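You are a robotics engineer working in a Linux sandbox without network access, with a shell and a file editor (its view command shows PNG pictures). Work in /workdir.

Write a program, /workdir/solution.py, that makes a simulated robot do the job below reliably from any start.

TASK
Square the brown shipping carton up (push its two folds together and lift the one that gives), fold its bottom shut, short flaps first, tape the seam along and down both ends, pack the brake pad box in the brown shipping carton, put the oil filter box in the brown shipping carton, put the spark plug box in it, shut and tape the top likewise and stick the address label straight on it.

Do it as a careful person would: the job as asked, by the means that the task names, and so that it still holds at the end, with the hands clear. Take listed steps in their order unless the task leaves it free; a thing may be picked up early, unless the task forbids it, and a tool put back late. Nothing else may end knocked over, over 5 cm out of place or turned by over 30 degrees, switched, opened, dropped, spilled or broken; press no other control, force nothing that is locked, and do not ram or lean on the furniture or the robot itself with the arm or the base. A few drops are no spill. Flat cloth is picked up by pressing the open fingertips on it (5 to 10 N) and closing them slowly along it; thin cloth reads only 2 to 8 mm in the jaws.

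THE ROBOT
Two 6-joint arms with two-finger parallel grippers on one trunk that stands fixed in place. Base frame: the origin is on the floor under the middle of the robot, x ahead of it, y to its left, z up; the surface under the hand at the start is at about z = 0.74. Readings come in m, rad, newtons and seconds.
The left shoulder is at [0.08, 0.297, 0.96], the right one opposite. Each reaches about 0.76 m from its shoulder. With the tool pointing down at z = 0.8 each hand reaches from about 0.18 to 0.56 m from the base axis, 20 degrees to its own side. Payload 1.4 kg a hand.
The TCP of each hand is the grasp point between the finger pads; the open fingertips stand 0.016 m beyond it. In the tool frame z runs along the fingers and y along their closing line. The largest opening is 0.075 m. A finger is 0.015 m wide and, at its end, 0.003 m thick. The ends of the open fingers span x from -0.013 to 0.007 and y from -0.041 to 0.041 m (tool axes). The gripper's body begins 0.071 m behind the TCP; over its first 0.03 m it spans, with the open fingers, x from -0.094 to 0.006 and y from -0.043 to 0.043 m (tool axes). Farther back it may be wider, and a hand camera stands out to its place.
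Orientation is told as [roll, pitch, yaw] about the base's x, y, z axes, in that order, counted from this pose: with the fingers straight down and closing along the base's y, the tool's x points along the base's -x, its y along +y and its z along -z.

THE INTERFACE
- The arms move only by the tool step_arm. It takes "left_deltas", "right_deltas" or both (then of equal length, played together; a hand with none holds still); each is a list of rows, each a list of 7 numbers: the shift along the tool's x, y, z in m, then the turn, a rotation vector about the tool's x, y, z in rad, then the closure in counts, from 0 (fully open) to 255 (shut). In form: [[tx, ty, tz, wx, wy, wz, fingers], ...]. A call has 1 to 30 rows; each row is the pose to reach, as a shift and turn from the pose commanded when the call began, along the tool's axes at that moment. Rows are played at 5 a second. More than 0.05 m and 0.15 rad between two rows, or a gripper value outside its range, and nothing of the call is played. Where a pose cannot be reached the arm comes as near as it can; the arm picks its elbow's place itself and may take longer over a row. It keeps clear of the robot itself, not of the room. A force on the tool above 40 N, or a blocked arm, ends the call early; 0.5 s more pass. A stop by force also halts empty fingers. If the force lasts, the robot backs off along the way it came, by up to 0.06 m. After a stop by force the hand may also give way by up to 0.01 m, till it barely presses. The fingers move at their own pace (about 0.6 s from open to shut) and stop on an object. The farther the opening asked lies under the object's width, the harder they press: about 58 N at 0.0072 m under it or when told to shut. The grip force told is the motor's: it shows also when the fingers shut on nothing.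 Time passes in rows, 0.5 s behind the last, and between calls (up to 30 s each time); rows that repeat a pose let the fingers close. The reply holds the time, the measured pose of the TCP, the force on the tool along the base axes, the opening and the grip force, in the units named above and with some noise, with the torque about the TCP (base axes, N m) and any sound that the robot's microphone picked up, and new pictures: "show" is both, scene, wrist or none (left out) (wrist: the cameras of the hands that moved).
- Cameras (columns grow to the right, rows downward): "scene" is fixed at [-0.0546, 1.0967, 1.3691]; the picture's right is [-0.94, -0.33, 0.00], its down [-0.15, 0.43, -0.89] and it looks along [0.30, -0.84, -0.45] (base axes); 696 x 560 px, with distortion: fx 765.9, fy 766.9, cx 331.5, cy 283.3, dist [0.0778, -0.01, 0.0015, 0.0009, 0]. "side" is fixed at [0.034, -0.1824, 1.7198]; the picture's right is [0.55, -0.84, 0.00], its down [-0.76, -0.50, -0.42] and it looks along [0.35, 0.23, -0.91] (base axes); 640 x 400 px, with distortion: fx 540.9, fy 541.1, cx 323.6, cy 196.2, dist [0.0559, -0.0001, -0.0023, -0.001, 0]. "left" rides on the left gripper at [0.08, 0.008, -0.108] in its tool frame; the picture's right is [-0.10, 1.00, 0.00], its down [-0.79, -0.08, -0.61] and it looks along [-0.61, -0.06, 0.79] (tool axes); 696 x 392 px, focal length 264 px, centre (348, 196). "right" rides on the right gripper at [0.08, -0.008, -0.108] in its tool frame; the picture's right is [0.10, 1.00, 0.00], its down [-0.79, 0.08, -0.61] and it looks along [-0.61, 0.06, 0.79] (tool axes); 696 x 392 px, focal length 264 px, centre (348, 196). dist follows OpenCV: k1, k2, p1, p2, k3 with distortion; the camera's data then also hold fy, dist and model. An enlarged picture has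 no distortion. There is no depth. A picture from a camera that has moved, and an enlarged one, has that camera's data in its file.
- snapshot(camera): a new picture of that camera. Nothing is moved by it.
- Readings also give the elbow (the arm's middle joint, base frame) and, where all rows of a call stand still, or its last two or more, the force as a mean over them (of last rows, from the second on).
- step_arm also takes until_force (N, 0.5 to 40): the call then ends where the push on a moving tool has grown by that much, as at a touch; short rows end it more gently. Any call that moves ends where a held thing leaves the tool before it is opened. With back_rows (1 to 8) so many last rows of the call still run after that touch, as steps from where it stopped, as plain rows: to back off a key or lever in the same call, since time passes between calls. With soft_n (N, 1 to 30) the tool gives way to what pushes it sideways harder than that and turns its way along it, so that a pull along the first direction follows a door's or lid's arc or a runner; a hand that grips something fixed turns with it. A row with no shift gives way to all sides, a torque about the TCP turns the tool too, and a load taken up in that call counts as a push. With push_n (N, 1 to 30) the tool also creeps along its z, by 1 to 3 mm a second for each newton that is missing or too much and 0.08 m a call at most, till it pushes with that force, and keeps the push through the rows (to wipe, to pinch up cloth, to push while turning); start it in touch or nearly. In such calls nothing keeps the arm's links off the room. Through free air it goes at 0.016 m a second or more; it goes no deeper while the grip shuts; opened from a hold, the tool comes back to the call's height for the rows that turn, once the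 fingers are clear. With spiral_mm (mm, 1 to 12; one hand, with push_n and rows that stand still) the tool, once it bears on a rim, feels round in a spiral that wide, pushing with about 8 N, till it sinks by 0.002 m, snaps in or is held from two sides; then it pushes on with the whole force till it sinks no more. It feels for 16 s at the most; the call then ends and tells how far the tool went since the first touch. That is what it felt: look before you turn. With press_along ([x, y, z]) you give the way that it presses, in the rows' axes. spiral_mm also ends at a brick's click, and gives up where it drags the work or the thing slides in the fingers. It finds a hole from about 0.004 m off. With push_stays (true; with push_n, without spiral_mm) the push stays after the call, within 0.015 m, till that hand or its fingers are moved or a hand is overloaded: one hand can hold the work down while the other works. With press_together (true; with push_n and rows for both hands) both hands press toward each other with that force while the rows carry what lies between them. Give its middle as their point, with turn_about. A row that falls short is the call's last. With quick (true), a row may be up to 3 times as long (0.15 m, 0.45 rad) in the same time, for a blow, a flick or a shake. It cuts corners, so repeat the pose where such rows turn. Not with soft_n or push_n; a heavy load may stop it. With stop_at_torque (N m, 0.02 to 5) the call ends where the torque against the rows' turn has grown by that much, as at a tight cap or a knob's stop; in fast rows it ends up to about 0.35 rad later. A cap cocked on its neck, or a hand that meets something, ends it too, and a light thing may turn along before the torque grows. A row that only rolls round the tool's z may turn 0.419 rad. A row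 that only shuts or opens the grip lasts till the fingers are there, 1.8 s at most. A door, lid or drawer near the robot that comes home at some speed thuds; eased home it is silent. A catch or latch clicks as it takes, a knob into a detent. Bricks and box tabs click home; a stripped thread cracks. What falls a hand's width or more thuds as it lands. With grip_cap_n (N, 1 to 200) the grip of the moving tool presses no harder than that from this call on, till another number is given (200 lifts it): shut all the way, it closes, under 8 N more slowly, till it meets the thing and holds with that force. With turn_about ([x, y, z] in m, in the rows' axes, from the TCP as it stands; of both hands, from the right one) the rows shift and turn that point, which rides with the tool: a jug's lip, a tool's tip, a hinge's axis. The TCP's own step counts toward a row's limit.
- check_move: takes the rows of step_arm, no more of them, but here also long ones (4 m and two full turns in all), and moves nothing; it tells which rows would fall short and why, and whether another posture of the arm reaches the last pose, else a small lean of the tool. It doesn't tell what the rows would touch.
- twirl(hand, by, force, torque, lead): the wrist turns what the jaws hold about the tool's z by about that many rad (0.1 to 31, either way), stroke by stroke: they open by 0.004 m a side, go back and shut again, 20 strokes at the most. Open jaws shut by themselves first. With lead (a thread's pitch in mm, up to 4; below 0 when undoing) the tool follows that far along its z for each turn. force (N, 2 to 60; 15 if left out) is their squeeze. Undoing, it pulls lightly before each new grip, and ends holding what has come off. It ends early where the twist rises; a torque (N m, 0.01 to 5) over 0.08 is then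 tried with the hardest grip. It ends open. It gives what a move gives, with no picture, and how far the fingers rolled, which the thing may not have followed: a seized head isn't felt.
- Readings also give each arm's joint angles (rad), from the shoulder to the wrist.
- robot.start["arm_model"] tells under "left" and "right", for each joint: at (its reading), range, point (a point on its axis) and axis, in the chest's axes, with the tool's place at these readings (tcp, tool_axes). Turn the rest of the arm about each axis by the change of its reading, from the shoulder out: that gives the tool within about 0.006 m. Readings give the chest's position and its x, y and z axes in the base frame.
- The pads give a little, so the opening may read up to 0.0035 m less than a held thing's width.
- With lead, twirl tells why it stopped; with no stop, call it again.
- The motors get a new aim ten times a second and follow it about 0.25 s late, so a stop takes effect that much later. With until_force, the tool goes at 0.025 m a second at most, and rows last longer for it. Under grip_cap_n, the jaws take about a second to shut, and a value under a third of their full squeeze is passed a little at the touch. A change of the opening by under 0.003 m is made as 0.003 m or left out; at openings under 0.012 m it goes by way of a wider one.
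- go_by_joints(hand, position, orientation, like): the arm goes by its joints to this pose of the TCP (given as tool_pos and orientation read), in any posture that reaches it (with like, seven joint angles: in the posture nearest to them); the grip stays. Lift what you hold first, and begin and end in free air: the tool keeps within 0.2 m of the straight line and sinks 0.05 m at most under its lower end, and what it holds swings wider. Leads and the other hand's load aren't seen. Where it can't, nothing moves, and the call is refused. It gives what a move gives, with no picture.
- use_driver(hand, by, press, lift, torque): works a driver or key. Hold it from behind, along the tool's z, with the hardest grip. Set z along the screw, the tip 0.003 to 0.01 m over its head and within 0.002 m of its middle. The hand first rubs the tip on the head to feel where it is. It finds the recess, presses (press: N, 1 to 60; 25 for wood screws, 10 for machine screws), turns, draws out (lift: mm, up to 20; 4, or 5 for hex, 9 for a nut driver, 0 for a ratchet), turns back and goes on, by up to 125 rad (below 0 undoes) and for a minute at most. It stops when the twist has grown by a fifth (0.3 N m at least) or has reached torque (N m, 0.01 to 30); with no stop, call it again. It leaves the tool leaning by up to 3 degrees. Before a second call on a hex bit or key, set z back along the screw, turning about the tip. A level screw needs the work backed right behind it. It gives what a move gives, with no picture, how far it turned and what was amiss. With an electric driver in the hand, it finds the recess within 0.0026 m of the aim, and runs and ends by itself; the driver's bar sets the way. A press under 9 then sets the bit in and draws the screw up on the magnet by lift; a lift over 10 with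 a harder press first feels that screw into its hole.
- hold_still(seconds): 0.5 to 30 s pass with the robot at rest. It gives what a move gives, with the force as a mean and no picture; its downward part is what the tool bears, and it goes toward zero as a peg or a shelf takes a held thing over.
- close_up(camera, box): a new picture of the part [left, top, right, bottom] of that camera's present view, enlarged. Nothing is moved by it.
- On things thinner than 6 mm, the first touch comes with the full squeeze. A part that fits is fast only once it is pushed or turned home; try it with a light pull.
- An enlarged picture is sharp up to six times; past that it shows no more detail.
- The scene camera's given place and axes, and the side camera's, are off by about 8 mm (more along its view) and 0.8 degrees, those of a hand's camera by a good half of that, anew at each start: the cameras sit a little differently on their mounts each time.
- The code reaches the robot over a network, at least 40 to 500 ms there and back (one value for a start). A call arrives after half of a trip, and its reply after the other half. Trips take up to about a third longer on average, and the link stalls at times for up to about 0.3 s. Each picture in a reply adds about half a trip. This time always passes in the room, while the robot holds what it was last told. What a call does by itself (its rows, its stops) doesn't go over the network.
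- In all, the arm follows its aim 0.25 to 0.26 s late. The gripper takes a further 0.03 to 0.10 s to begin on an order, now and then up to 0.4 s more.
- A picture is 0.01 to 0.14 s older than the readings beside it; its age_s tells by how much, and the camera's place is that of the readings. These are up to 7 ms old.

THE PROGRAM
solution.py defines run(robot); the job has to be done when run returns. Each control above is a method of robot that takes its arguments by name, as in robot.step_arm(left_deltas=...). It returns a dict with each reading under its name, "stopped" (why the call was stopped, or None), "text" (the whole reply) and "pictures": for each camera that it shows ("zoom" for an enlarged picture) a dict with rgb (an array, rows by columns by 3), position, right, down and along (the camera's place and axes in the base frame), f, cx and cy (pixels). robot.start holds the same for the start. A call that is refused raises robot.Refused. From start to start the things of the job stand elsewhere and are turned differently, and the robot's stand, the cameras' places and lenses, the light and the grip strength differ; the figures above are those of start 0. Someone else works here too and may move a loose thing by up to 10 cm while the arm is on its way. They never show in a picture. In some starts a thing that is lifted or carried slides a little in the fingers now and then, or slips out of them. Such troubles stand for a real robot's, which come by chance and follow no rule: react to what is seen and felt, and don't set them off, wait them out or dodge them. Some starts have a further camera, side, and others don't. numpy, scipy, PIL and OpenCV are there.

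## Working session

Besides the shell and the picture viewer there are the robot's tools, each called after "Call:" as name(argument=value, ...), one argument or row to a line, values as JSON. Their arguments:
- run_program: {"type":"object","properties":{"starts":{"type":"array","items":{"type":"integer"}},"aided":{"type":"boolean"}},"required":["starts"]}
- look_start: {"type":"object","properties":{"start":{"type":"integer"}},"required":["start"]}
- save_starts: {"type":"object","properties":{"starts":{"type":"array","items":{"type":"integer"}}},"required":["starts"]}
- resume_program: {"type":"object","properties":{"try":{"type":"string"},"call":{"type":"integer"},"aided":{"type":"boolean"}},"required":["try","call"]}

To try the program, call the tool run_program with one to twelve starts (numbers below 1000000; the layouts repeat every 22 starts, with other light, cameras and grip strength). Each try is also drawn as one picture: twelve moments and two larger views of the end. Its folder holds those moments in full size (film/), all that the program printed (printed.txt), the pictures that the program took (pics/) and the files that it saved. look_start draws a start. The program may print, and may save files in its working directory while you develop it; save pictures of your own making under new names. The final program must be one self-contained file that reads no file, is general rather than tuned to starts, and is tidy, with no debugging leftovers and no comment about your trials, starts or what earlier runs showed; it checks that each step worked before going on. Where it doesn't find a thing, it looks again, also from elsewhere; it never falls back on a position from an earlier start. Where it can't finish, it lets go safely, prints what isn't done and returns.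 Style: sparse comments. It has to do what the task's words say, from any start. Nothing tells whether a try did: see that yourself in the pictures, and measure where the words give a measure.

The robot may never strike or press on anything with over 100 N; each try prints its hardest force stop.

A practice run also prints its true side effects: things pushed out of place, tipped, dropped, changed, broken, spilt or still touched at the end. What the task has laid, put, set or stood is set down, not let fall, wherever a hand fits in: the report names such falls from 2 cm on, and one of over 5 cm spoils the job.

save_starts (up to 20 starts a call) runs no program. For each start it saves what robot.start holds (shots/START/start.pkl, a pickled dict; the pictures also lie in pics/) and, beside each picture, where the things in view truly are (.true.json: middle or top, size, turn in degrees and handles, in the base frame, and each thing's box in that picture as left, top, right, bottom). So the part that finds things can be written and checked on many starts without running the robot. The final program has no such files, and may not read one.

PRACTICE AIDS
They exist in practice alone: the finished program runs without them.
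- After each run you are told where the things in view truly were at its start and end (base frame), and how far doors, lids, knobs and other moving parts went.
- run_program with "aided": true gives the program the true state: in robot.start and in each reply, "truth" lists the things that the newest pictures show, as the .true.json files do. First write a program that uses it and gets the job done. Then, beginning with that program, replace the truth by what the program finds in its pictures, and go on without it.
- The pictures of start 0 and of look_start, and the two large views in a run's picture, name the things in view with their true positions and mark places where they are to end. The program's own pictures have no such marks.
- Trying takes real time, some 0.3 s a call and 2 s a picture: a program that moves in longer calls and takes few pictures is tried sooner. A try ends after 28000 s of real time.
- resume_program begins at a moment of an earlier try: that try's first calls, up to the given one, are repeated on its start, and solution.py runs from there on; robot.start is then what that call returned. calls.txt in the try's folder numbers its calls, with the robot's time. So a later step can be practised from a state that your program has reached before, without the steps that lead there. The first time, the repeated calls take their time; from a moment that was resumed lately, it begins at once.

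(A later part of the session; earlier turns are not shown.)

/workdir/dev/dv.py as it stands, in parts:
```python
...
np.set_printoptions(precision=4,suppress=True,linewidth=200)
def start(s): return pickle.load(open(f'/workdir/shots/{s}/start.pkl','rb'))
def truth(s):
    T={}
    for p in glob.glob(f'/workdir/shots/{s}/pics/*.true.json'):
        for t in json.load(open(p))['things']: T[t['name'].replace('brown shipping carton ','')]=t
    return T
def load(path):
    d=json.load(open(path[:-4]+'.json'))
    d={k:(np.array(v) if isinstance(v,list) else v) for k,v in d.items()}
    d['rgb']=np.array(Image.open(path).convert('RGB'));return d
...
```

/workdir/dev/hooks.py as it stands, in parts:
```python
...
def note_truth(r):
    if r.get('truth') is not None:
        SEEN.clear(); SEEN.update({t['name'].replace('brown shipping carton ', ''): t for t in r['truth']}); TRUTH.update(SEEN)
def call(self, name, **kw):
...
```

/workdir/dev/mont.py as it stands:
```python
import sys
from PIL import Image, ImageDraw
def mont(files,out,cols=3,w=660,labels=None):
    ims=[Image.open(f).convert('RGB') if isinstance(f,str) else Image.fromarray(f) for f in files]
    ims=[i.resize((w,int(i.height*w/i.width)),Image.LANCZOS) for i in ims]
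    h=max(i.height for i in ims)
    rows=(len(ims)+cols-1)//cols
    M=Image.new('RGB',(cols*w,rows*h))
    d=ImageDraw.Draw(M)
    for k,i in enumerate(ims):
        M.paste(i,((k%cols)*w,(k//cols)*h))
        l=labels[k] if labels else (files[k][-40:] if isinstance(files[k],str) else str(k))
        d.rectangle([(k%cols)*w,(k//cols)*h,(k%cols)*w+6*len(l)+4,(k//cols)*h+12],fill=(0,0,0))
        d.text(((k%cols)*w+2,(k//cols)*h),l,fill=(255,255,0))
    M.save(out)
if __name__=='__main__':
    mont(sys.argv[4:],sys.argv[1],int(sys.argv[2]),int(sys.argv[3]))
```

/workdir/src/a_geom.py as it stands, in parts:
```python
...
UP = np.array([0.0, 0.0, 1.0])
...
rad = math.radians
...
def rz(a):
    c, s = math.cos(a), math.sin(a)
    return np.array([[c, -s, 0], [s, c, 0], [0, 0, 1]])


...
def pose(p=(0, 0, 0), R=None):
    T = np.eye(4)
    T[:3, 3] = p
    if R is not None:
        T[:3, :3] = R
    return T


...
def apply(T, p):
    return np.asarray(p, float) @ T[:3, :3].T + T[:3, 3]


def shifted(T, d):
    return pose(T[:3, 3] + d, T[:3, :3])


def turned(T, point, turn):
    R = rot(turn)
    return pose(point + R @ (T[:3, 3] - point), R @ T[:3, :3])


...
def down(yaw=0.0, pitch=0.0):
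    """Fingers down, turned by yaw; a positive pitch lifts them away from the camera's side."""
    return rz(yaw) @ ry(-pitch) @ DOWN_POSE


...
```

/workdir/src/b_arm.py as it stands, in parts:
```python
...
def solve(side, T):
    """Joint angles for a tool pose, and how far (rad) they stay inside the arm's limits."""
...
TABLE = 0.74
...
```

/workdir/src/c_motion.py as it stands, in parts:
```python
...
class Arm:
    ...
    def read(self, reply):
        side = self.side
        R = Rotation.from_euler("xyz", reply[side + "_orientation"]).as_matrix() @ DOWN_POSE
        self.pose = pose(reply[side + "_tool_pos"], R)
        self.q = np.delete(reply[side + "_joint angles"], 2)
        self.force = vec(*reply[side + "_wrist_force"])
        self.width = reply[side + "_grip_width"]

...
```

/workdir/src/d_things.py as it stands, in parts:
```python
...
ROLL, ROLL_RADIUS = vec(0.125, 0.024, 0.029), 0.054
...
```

```bash
cd /workdir
ls runs/010_start0/pics runs/011_start0/pics runs/012_start0/pics runs/013_start0/pics | grep -v json | tr '\n' ' '; cat dev/f3.py; sed -n '/^def run/,$p' dev/e7.py
```

```text
runs/010_start0/pics: 000_left.png 000_right.png 000_scene.png 000_side.png 010_right.png 011_right.png 013_right.png 014_scene.png 015_side.png 026_scene.png 027_side.png 028_right.png 029_zoom.png  runs/011_start0/pics: 000_left.png 000_right.png 000_scene.png 000_side.png 024_left.png 025_zoom.png 028_left.png 029_zoom.png 031_left.png 032_zoom.png 034_left.png 035_zoom.png 038_left.png 039_zoom.png 041_left.png 042_zoom.png 045_left.png 046_zoom.png 047_scene.png 048_side.png 050_left.png 051_zoom.png 054_left.png 055_zoom.png 057_left.png 058_zoom.png 060_left.png 061_zoom.png 064_left.png 065_zoom.png 067_left.png 068_zoom.png 069_scene.png 070_side.png  runs/012_start0/pics: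 026_zoom.png 039_left.png 040_zoom.png 043_left.png 044_zoom.png 048_left.png 049_zoom.png 050_scene.png 051_side.png 054_left.png 055_zoom.png 057_scene.png 058_side.png  runs/013_start0/pics: 027_zoom.png 037_left.png 038_zoom.png 043_left.png 044_zoom.png 055_left.png 056_zoom.png 061_left.png 062_zoom.png 075_left.png 076_zoom.png 081_left.png 082_zoom.png 083_scene.png 084_side.png from dv import *
ROLLER=vec(0.229,-0.037,0.029)
def gunpose(roller,s,phi):
    gx=-UP*math.cos(phi)-s*math.sin(phi); gz=np.cross(UP,s); R=np.column_stack([gx,np.cross(gz,gx),gz])
    return pose(roller-R@ROLLER,R)
A=[(-0.13,-0.05,5),(-0.117,0.012,10),(0,0.012,15),(0.105,0.012,15),(0.18,0.0,15),(0.13,-0.075,10)]
B=[(-0.13,-0.05,5),(-0.117,0.012,10),(0,0.012,30),(0.105,0.012,45),(0.12,-0.07,45),(0.12,-0.07,30)]
for name,path in (('air',A),('roll',B)):
 for rev in (0,1):
  for x in (0.34,0.42,0.49):
    out=[]
    for p in (0,15,30,45,60):
      if rev and p>45: continue
      H=pose((0.025,0,0.026),down(0,rad(p))) if not rev else pose((0.0,0,0.026),down(math.pi,-rad(p)))
      for y in (-0.08,0,0.08):
        for a in range(0,360,10):
          s=vec(math.cos(rad(a)),math.sin(rad(a)),0);m=9
          for top in (0.92,0.845):
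            for u,h,phi in path:
              m=min(m,solve('right',gunpose(vec(x,y,top+h)+u*s,s,rad(phi))@H)[1])
              if m<0: break
            if m<0: break
          if m>0.05: out.append((round(float(m),2),p,y,a))
    print(name,'rev',rev,'x',x,len(out),sorted(out)[::-1][:9])
def run(robot):
  b=Bot(robot)
  try:
    g=b.truth['red tape gun'];G=pose((*g['handles'][0][:2],TABLE),rz(rad(g['yaw'])))
    H=pose((0.025,0,0.026),down(0,rad(40)))
    RL=down(rad(-90),rad(25))
    b.jump('left',tip((0.36,0.14,0.85),RL))
    b.move(left=tip((0.36,0.14,0.77),RL),grip={'left':255});b.settle('left')
    b.move(left=tip((0.36,0.14,0.74),RL),speed=0.03);print(b.err('left'))
    T=G@H
    b.jump('right',shifted(T,vec(-0.02,0,0.1)))
    b.move(right=shifted(T,vec(-0.01,0,0.04)));b.settle('right')
    b.move(right=T,speed=0.04);b.settle('right')
    b.move(grip={'right':255},hold=5);print('shut',b.err('right'),b.last['right_gripper_force'])
    b.right.trim[:]=0
    b.right.load=(vec(0,0,4.0),apply(inv(H),[0.12,0.015,0.029]))
    b.move(right=shifted(T,vec(0,0,0.15)),speed=0.08,hold=3);print('lift',b.err('right'))
    s=-vec(math.cos(rad(15)),math.sin(rad(15)),0)
    P=vec(0.42,-0.03,0.765)
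    A=gunpose(P+vec(0,0,0.06),s,rad(35))@H
    q1=solve('right',A)[0]
    mid=shifted(b.right.aim,vec(0,0.1,0.1));q0=solve('right',mid)[0]
    b.move(right=[links('right',q0+(q1-q0)*k/4)[-1] for k in range(5)],hold=3,speed=0.12,spin=0.5);print('turn',b.err('right'))
    b.settle('right');print('settled',b.err('right'),np.degrees(b.right.trim))
    b.move(right=gunpose(P+vec(0,0,0.02),s,rad(35))@H,speed=0.05);b.settle('right')
    def look(tag):
        print(tag,b.err('right'),'roller',apply(b.right.pose@inv(H),ROLLER))
        b.zoom('left',apply(b.right.pose@inv(H),ROLLER)+vec(0.02,0,0),0.09)
    look('above');b.mark('above',H=H,s=s,P=P)
    for dz in (0.0,-0.01,-0.02):
        b.move(right=gunpose(P+vec(0,0,dz),s,rad(35))@H,speed=0.02,hold=3);look(f'down {dz}')
    for d in (0.03,0.06,0.1):
        b.move(right=gunpose(P+s*d+vec(0,0,-0.02),s,rad(35))@H,speed=0.03,hold=3);look(f'roll {d}')
    b.mark('rolled',H=H,s=s,P=P)
    b.state('rolled',also=['red tape gun']);print(b.seen.keys())
    b.move(right=gunpose(P+s*0.12+vec(0,0,0.02),s,rad(35))@H,speed=0.03,hold=3);look('lift')
    for phi in (15,0,-15,-30,-45):
        b.move(right=gunpose(P+s*0.13+vec(0,0,0.015),s,rad(phi))@H,speed=0.08,hold=3);look(f'phi {phi}')
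    b.state('end',also=['red tape gun'])
  finally: b.save()
```

```bash
cd /workdir/runs; python3 ../dev/mont.py /tmp/m.png 3 560 010_start0/pics/011_right.png 010_start0/pics/013_right.png 010_start0/pics/029_zoom.png 011_start0/pics/025_zoom.png 011_start0/pics/042_zoom.png 011_start0/pics/058_zoom.png 012_start0/pics/044_zoom.png 013_start0/pics/044_zoom.png 013_start0/pics/076_zoom.png
```

```text
(no output)
```

View /tmp/m.png

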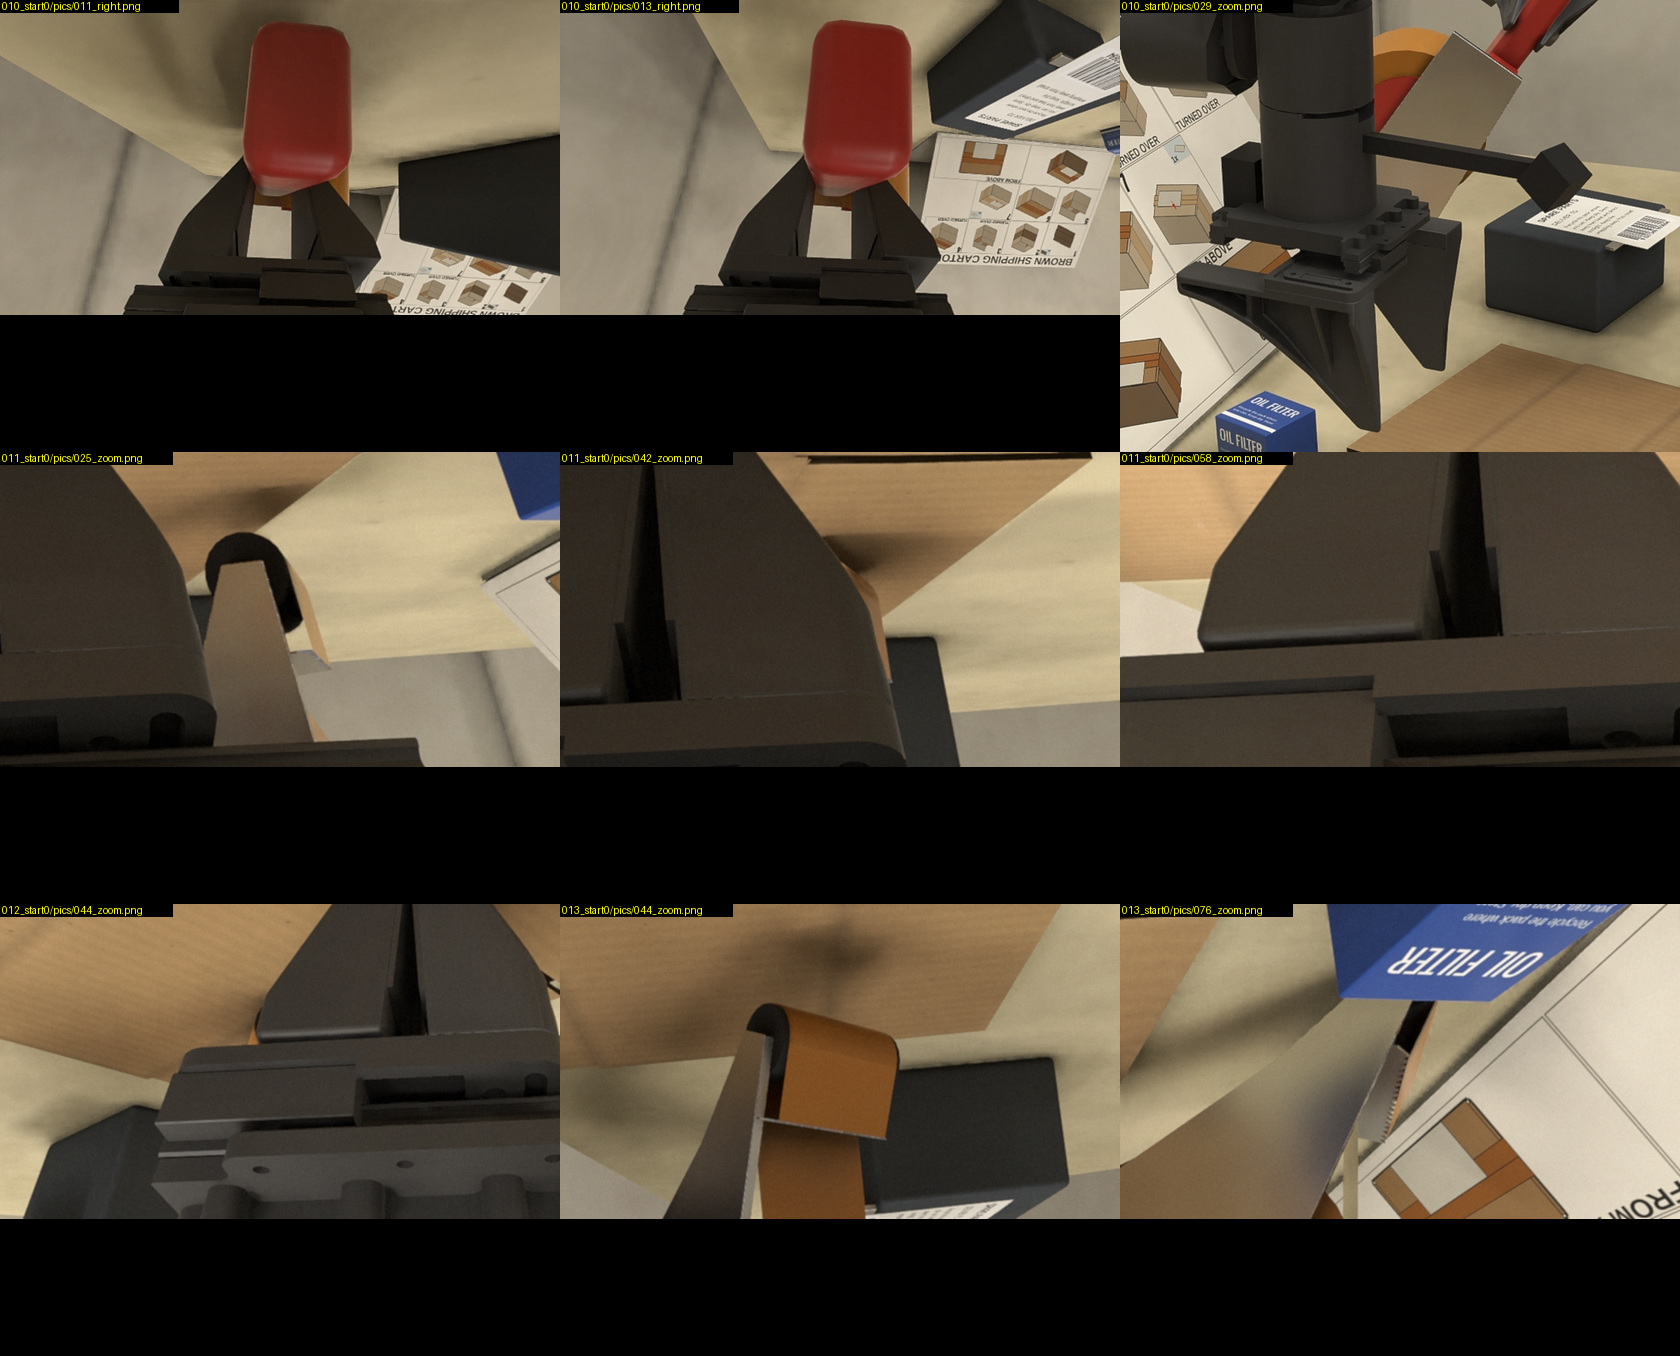

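```bash
cd /workdir/dev; python3 - <<'EOF'
from dv import *
import cv2
best=[]
for s in range(22):
    T=truth(s)
    if 'red tape gun' in T: print(s,T['red tape gun'])
p=load('../runs/008_start21/pics/'+sorted(os.listdir('../runs/008_start21/pics'))[-1]) if 0 else None
print(os.listdir('../runs/005_start21/pics')[:80:2])
EOF
cat g5.py
```

```text
0 {'name': 'red tape gun', 'centre': [0.435, -0.469, 0.769], 'size': [0.307, 0.125, 0.058], 'yaw': 1.0, 'tilt': 0, 'foot_top_z': [0.74, 0.798], 'handles': [[0.341, -0.487, 0.769]], 'box': [0, 243, 19, 284]}
9 {'name': 'red tape gun', 'centre': [0.447, -0.532, 0.769], 'size': [0.307, 0.125, 0.058], 'yaw': 1.0, 'tilt': 0, 'foot_top_z': [0.74, 0.798], 'handles': [[0.354, -0.551, 0.769]]}
['054_left.png', '043_right.json', '058_left.png', '032_right.png', '062_left.json', '039_right.json', '000_left.json', '000_left.png', '051_left.json', '035_right.png', '055_left.png', '058_left.json', '041_right.json', '037_right.png', '036_right.png', '033_right.png', '044_right.json', '040_right.json', '045_right.json', '055_left.json', '056_left.json', '036_right.json', '037_right.json', '030_right.png', '050_left.json', '041_right.png', '060_left.png', '000_side.png']
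from dv import *
L=pickle.load(open('runs/005_start21/log.pkl','rb'))
cmd={};D={s:[] for s in SIDES}
for l in L[:-6]:
    r=l['r'];kw=l['kw']
    for s in SIDES:
        if l['name']=='go_by_joints' and kw['hand']==s:
            cmd[s]=pose(kw['position'],Rotation.from_euler('xyz',kw['orientation']).as_matrix()@DOWN_POSE)
        elif s+'_deltas' in kw:
            d=kw[s+'_deltas'][-1];cmd[s]=cmd[s]@pose(d[:3],rot(d[3:6]))
        else: continue
        q=np.delete(r[s+'_joint angles'],2);J=jacobian(s,q)
        D[s].append(np.r_[solve(s,cmd[s])[0]-q,-J.T@np.r_[r[s+'_wrist_force'],r[s+'_wrist_torque']]])
for s in SIDES:
    A=np.array(D[s])
    for i in range(6):
        c=np.polyfit(A[:,i],A[:,6+i],1);print(s,i,c,np.std(A[:,6+i]-np.polyval(c,A[:,i])),np.std(A[:,6+i]))
A=np.array(D['right']);print(np.c_[np.degrees(A[-13:,:6]),A[-13:,6:]].round(2))
print(np.c_[np.degrees(A[18:30,:6]),A[18:30,6:]].round(2))
```

```bash
cd /workdir; cat > dev/lib.py <<'EOF'
import sys,glob,pickle,json,os
_src=''.join(open(f).read() for f in sorted(glob.glob('/workdir/src/[a-y]_*.py')))
open('/tmp/_lib_src.py','w').write(_src)
exec(compile(_src,'/tmp/_lib_src.py','exec'))
np.set_printoptions(precision=4,suppress=True,linewidth=200)
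def start(s): return pickle.load(open(f'/workdir/shots/{s}/start.pkl','rb'))
def truth(s):
    T={}
    for p in glob.glob(f'/workdir/shots/{s}/pics/*.true.json'):
        for t in json.load(open(p))['things']: T[t['name'].replace('brown shipping carton ','')]=t
    return T
class R0:
    start=start(0)
EOF
cat > dev/f4.py <<'EOF'
from lib import *
for hx,hy,gy in ((0.34,-0.49,1),(0.354,-0.55,1),(0.44,-0.47,-2),(0.45,-0.62,8),(0.47,-0.55,-12),(0.33,-0.58,-10),(0.50,-0.45,15),(0.42,-0.64,0)):
    G=pose((hx,hy,TABLE),rz(rad(gy)));out=[]
    for p in (0,15,30,40):
        H=pose((0,0,0.026),down(math.pi,-rad(p)))
        ok=[a for a in range(-60,91,5) if min(solve('right',shifted(turned(G,apply(G,ROLL),rad(a)*UP)@H,z*UP))[1] for z in (0,0.06))>0.08]
        out.append((p,[a for a in ok if a-5 not in ok or a+5 not in ok]))
    print(hx,hy,gy,out)
EOF
cd dev; python3 f4.py
```

```text
0.34 -0.49 1 [(0, [25, 75]), (15, [20, 65]), (30, [15, 60]), (40, [15, 55])]
0.354 -0.55 1 [(0, [20, 55]), (15, [15, 50]), (30, [15, 45]), (40, [10, 45])]
0.44 -0.47 -2 [(0, [35, 50]), (15, [35, 55]), (30, [-60, 30, 50]), (40, [-60, 30, 50])]
0.45 -0.62 8 [(0, [15]), (15, [15, 20]), (30, [10, 20]), (40, [10, 20])]
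0.47 -0.55 -12 [(0, []), (15, [35, 40]), (30, [35, 40]), (40, [35, 45])]
0.33 -0.58 -10 [(0, [25, 55]), (15, [20, 50]), (30, [15, 50]), (40, [15, 45])]
0.5 -0.45 15 [(0, [25, 30]), (15, [25, 35]), (30, [20, 35]), (40, [20, 35])]
0.42 -0.64 0 [(0, []), (15, [15, 25]), (30, [15, 25]), (40, [15, 25])]
```

```bash
cd /workdir; wc -l src/*.py dev/*.py; cat src/a_geom.py src/b_arm.py
```

```text
  105 src/a_geom.py
  170 src/b_arm.py
  224 src/c_motion.py
   64 src/d_things.py
  201 src/g_job.py
   96 dev/core0.py
  179 dev/core1.py
   31 dev/dv.py
   25 dev/e1.py
   34 dev/e10.py
   45 dev/e2.py
   28 dev/e3.py
   16 dev/e4.py
   16 dev/e5.py
   29 dev/e6.py
   45 dev/e7.py
   30 dev/e8.py
   24 dev/e9.py
   18 dev/f1.py
   11 dev/f2.py
   24 dev/f3.py
    8 dev/f4.py
   29 dev/g1.py
   11 dev/g2.py
   18 dev/g3.py
   14 dev/g4.py
   19 dev/g5.py
   20 dev/g6.py
   93 dev/hooks.py
   24 dev/k0.py
   19 dev/k1.py
  154 dev/kin.py
    7 dev/lg.py
   13 dev/lib.py
   17 dev/mont.py
   37 dev/shape.py
   10 dev/x1.py
   31 dev/x2.py
   16 dev/x3.py
   14 dev/x4.py
 1969 total
import itertools
import math

import cv2
import numpy as np
from scipy import ndimage
from scipy.optimize import least_squares
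from scipy.sparse.csgraph import dijkstra
from scipy.spatial.transform import Rotation

UP = np.array([0.0, 0.0, 1.0])
DOWN_POSE = np.diag([-1.0, 1.0, -1.0])
SIDES = ("left", "right")
rad = math.radians
deg = math.degrees


def vec(*a):
    return np.array(a, float)


def unit(v):
    v = np.asarray(v, float)
    return v / (np.linalg.norm(v) + 1e-12)


def rot(v):
    return Rotation.from_rotvec(np.asarray(v, float)).as_matrix()


def rotvec(R):
    return Rotation.from_matrix(R).as_rotvec()


def rx(a):
    c, s = math.cos(a), math.sin(a)
    return np.array([[1, 0, 0], [0, c, -s], [0, s, c]])


def ry(a):
    c, s = math.cos(a), math.sin(a)
    return np.array([[c, 0, s], [0, 1, 0], [-s, 0, c]])


def rz(a):
    c, s = math.cos(a), math.sin(a)
    return np.array([[c, -s, 0], [s, c, 0], [0, 0, 1]])


def wrap(a, period=2 * math.pi):
    return (a + period / 2) % period - period / 2


def pose(p=(0, 0, 0), R=None):
    T = np.eye(4)
    T[:3, 3] = p
    if R is not None:
        T[:3, :3] = R
    return T


def inv(T):
    return pose(-T[:3, :3].T @ T[:3, 3], T[:3, :3].T)


def apply(T, p):
    return np.asarray(p, float) @ T[:3, :3].T + T[:3, 3]


def shifted(T, d):
    return pose(T[:3, 3] + d, T[:3, :3])


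def turned(T, point, turn):
    R = rot(turn)
    return pose(point + R @ (T[:3, 3] - point), R @ T[:3, :3])


def blend(A, B, t):
    return pose(A[:3, 3] + t * (B[:3, 3] - A[:3, 3]), rot(t * rotvec(B[:3, :3] @ A[:3, :3].T)) @ A[:3, :3])


def gap(A, B):
    return np.linalg.norm(A[:3, 3] - B[:3, 3]), np.linalg.norm(rotvec(B[:3, :3] @ A[:3, :3].T))


def axes(z, x=None, y=None):
    z = unit(z)
    if y is None:
        y = np.cross(z, x)
    y = unit(y - z * np.dot(y, z))
    return np.column_stack([np.cross(y, z), y, z])


def down(yaw=0.0, pitch=0.0):
    """Fingers down, turned by yaw; a positive pitch lifts them away from the camera's side."""
    return rz(yaw) @ ry(-pitch) @ DOWN_POSE


def heading(angle):
    return vec(math.cos(angle), math.sin(angle), 0)


def azimuth(v):
    return math.atan2(v[1], v[0])


# ---------------------------------------------------------------- kinematics

BASE = {"left": vec(0.06, 0.3, 0.96), "right": vec(0.06, -0.3, 0.96)}
SIGN = {"left": 1.0, "right": -1.0}
OTHER = {"left": "right", "right": "left"}
UPPER, FORE, FORE_BEND = 0.264, math.hypot(0.245, 0.06), math.atan2(0.06, 0.245)
WRIST, HAND, OFFSET = 0.074, 0.1663, 0.044
LOW = vec(-2.583, -1.536, 0.035, -1.536, 0.035, -2.059)
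HIGH = vec(3.019, 2.059, 3.054, 1.536, 3.107, 2.059)
TIP = vec(-0.002, 0, 0.016)


def links(side, q):
    """Shoulder, elbow, wrist and hand joints, the hand joint's axis and the tool's pose, for rows of joint angles."""
    q = np.atleast_2d(q)
    s = SIGN[side]
    yaw, fore = -s * q[:, 0], q[:, 1] + q[:, 2] - FORE_BEND
    pitch = q[:, 1] + q[:, 2] + q[:, 3] - math.pi

    def leaning(a):
        return np.stack([np.sin(a) * np.cos(yaw), np.sin(a) * np.sin(yaw), np.cos(a)], -1)

    shoulder = BASE[side] + 0.02 * leaning(0 * yaw + math.pi / 2)
    elbow = shoulder + UPPER * leaning(q[:, 1])
    wrist = elbow + FORE * leaning(fore)
    cross = wrist - WRIST * leaning(pitch)
    R = Rotation.from_euler("ZYX", np.stack([yaw, pitch, s * (q[:, 4] - math.pi / 2)], -1))
    R = (R * Rotation.from_euler("z", s * q[:, 5:6])).as_matrix()
    T = np.tile(np.eye(4), (len(q), 1, 1))
    T[:, :3, :3] = R @ DOWN_POSE
    T[:, :3, 3] = cross + R @ vec(-OFFSET, 0, -HAND)
    return shoulder, elbow, wrist, cross, leaning(pitch + math.pi / 2), T


def tool(side, q):
    return links(side, q)[-1][0]


def solve(side, T):
    """Joint angles for a tool pose, and how far (rad) they stay inside the arm's limits."""
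    s = SIGN[side]
    R = T[:3, :3]
    c = T[:3, 3] - OFFSET * R[:, 0] - HAND * R[:, 2] - BASE[side]
    yaw = math.atan2(c[1], c[0])
    M = rz(-yaw) @ R @ DOWN_POSE
    pitch = math.atan2(M[0, 2], M[2, 2])
    roll = -math.asin(max(-1.0, min(1.0, M[1, 2])))
    spin = math.atan2(M[1, 0], M[1, 1])
    r = math.hypot(c[0], c[1]) - 0.02 + WRIST * math.sin(pitch)
    h = c[2] + WRIST * math.cos(pitch)
    d = math.hypot(r, h)
    cosine = (d * d - UPPER ** 2 - FORE ** 2) / (2 * UPPER * FORE)
    bend = math.acos(max(-1.0, min(1.0, cosine)))
    lean = math.atan2(r, h) - math.atan2(FORE * math.sin(bend), UPPER + FORE * math.cos(bend))
    elbow = bend + FORE_BEND
    q = vec(-s * yaw, lean, elbow, wrap(pitch - lean - elbow + math.pi), math.pi / 2 + s * roll, s * spin)
    return q, min((q - LOW).min(), (HIGH - q).min(), (UPPER + FORE - d) * 12)


def jacobian(side, q):
    """How the TCP shifts and turns with each joint."""
    T = links(side, q + 1e-5 * np.eye(7, 6, -1))[-1]
    D = T[1:, :3, :3] @ T[0, :3, :3].T
    return np.vstack([(T[1:, :3, 3] - T[0, :3, 3]).T, D[:, 2, 1], D[:, 0, 2], D[:, 1, 0]]) / 1e-5


def tip_at(point, R, at=TIP):
    return pose(point - R @ at, R)


# ---------------------------------------------------------------- shapes and free paths

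TABLE = 0.74
FINGER = np.array([(-0.006, 0.003, 0.013, 0.003), (0.003, 0.003, 0.013, 0.003),
                   (-0.008, 0.004, 0.003, 0.004), (0.002, 0.004, 0.003, 0.004),
                   (-0.009, 0.006, -0.01, 0.006), (0, 0.006, -0.01, 0.006),
                   (-0.012, 0.009, -0.024, 0.009), (-0.003, 0.009, -0.024, 0.009),
                   (-0.018, 0.013, -0.04, 0.013), (-0.007, 0.013, -0.04, 0.013),
                   (-0.035, 0.016, -0.056, 0.016), (-0.01, 0.016, -0.056, 0.016)]
                  + [(x, y, -0.068, 0.011) for x in (-0.083, -0.06, -0.035, -0.005) for y in (0.011, 0.028)])
PALM = np.array([(x, y, -0.084, 0.014) for x in np.linspace(-0.08, -0.008, 4) for y in np.linspace(-0.032, 0.032, 4)]
                + [(-OFFSET, 0, z, 0.032) for z in (-0.115, -0.145, -0.175)]
                + [(-0.083, 0, -0.11, 0.015), (0.087, 0, -0.117, 0.025)]
                + [(x, 0, -0.126, 0.009) for x in (0.005, 0.025, 0.045, 0.065)])
FIXED = {"table": (pose((0.8, 0, TABLE - 0.5)), vec(0.7, 1.2, 0.5)),
         "platform": (pose((-0.05, 0, 0.845)), vec(0.215, 0.44, 0.035)),
         "post": (pose((-0.02, 0, 1.3)), vec(0.05, 0.05, 0.45)),
         "left base": (pose((0.06, 0.3, 0.93)), vec(0.055, 0.05, 0.07)),
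         "right base": (pose((0.06, -0.3, 0.93)), vec(0.055, 0.05, 0.07))}


def hand_balls(width):
    finger = FINGER + (0, width / 2, 0, 0)
    return np.vstack([finger, finger * (1, -1, 1, 1), PALM])


def arm_balls(side, q, carried, whole=False):
    """Centres and radii of balls that cover the arm and the balls that ride with the tool."""
    shoulder, elbow, wrist, cross, axis, T = links(side, q)
    P = [cross + 0.06 * axis, (cross + wrist) / 2 + 0.035 * axis, wrist]
    P += [elbow + t * (wrist - elbow) for t in (0, 0.2, 0.4, 0.6, 0.8)]
    radii = [0.038, 0.035, 0.038, 0.048, 0.043, 0.038, 0.035, 0.035]
    if whole:
        P += [shoulder + t * (elbow - shoulder) for t in (0.2, 0.4, 0.6, 0.8)]
        radii += [0.04] * 4
    hand = carried[:, :3] @ T[:, :3, :3].transpose(0, 2, 1) + T[:, None, :3, 3]
    return np.concatenate([hand, np.stack(P, 1)], 1), np.r_[carried[:, 3], radii]


def box_distance(points, box):
    T, half = box
    out = np.abs((points - T[:3, 3]) @ T[:3, :3]) - half
    return np.linalg.norm(np.maximum(out, 0), axis=-1) + np.minimum(out.max(-1), 0)


def ball_distance(points, radii, others, other_radii):
    d = np.linalg.norm(points[..., :, None, :] - others[..., None, :, :], axis=-1)
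    return (d - radii[:, None] - other_radii).min((-1, -2))


def duration(q0, q1):
    return float(np.linalg.norm((q1 - q0) * (2.0, 1.8, 1.8, 1.4, 1.4, 1.3)))


def between(q0, q1):
    return q0 + np.linspace(0, 1, 2 + int(duration(q0, q1) / 0.09))[:, None] * (q1 - q0)


def free_path(side, q0, q1, room, margin=0.03):
    """Joint waypoints round the obstacles; room gives the distance to each of them for rows of joint angles."""
    ends = room(np.array([q0, q1]))
    need = np.minimum(margin, ends - 0.003)
    rng = np.random.default_rng(0)
    nodes, known = [q0, q1], {}

    def passable(i, j):
        if (i, j) not in known:
            Q = between(nodes[i], nodes[j])
            away = np.minimum(*(end + 0.03 * np.abs(Q - q).sum(1)[:, None] for end, q in zip(need, (q0, q1))))
            known[i, j] = known[j, i] = bool((room(Q) > np.minimum(margin, away)).all())
        return known[i, j]

    for _ in range(8):
        cost = np.array([[duration(a, b) + 0.3 for b in nodes] for a in nodes])
        for (i, j), free in known.items():
            cost[i, j] *= free
        for _ in range(80):
            before = dijkstra(cost, indices=1, return_predecessors=True)[1]
            if before[0] < 0:
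                break
            path = [0]
            while path[-1] != 1:
                path.append(before[path[-1]])
            blocked = next((e for e in zip(path, path[1:]) if not passable(*e)), None)
            if blocked is None:
                return [nodes[i] for i in path]
            cost[blocked] = cost[blocked[::-1]] = 0
        fresh = []
        for t in rng.choice([0, 0, 0.3, 0.5, 0.7, 1, 1], 60):
            T = tool(side, q0 + t * (q1 - q0))
            size = rng.uniform(0.15, 1)
            shift = rng.normal(0, 0.06, 3) + rng.uniform(0, 0.2) * UP - rng.uniform(0, 0.12) * T[:3, 2]
            q, slack = solve(side, pose(T[:3, 3] + size * shift, rot(size * rng.normal(0, 0.2, 3)) @ T[:3, :3]))
            if slack > 0.08:
                fresh.append(q)
        if fresh:
            nodes += [q for q, d in zip(fresh, room(np.array(fresh))) if d.min() > margin][:25]
    return None
```

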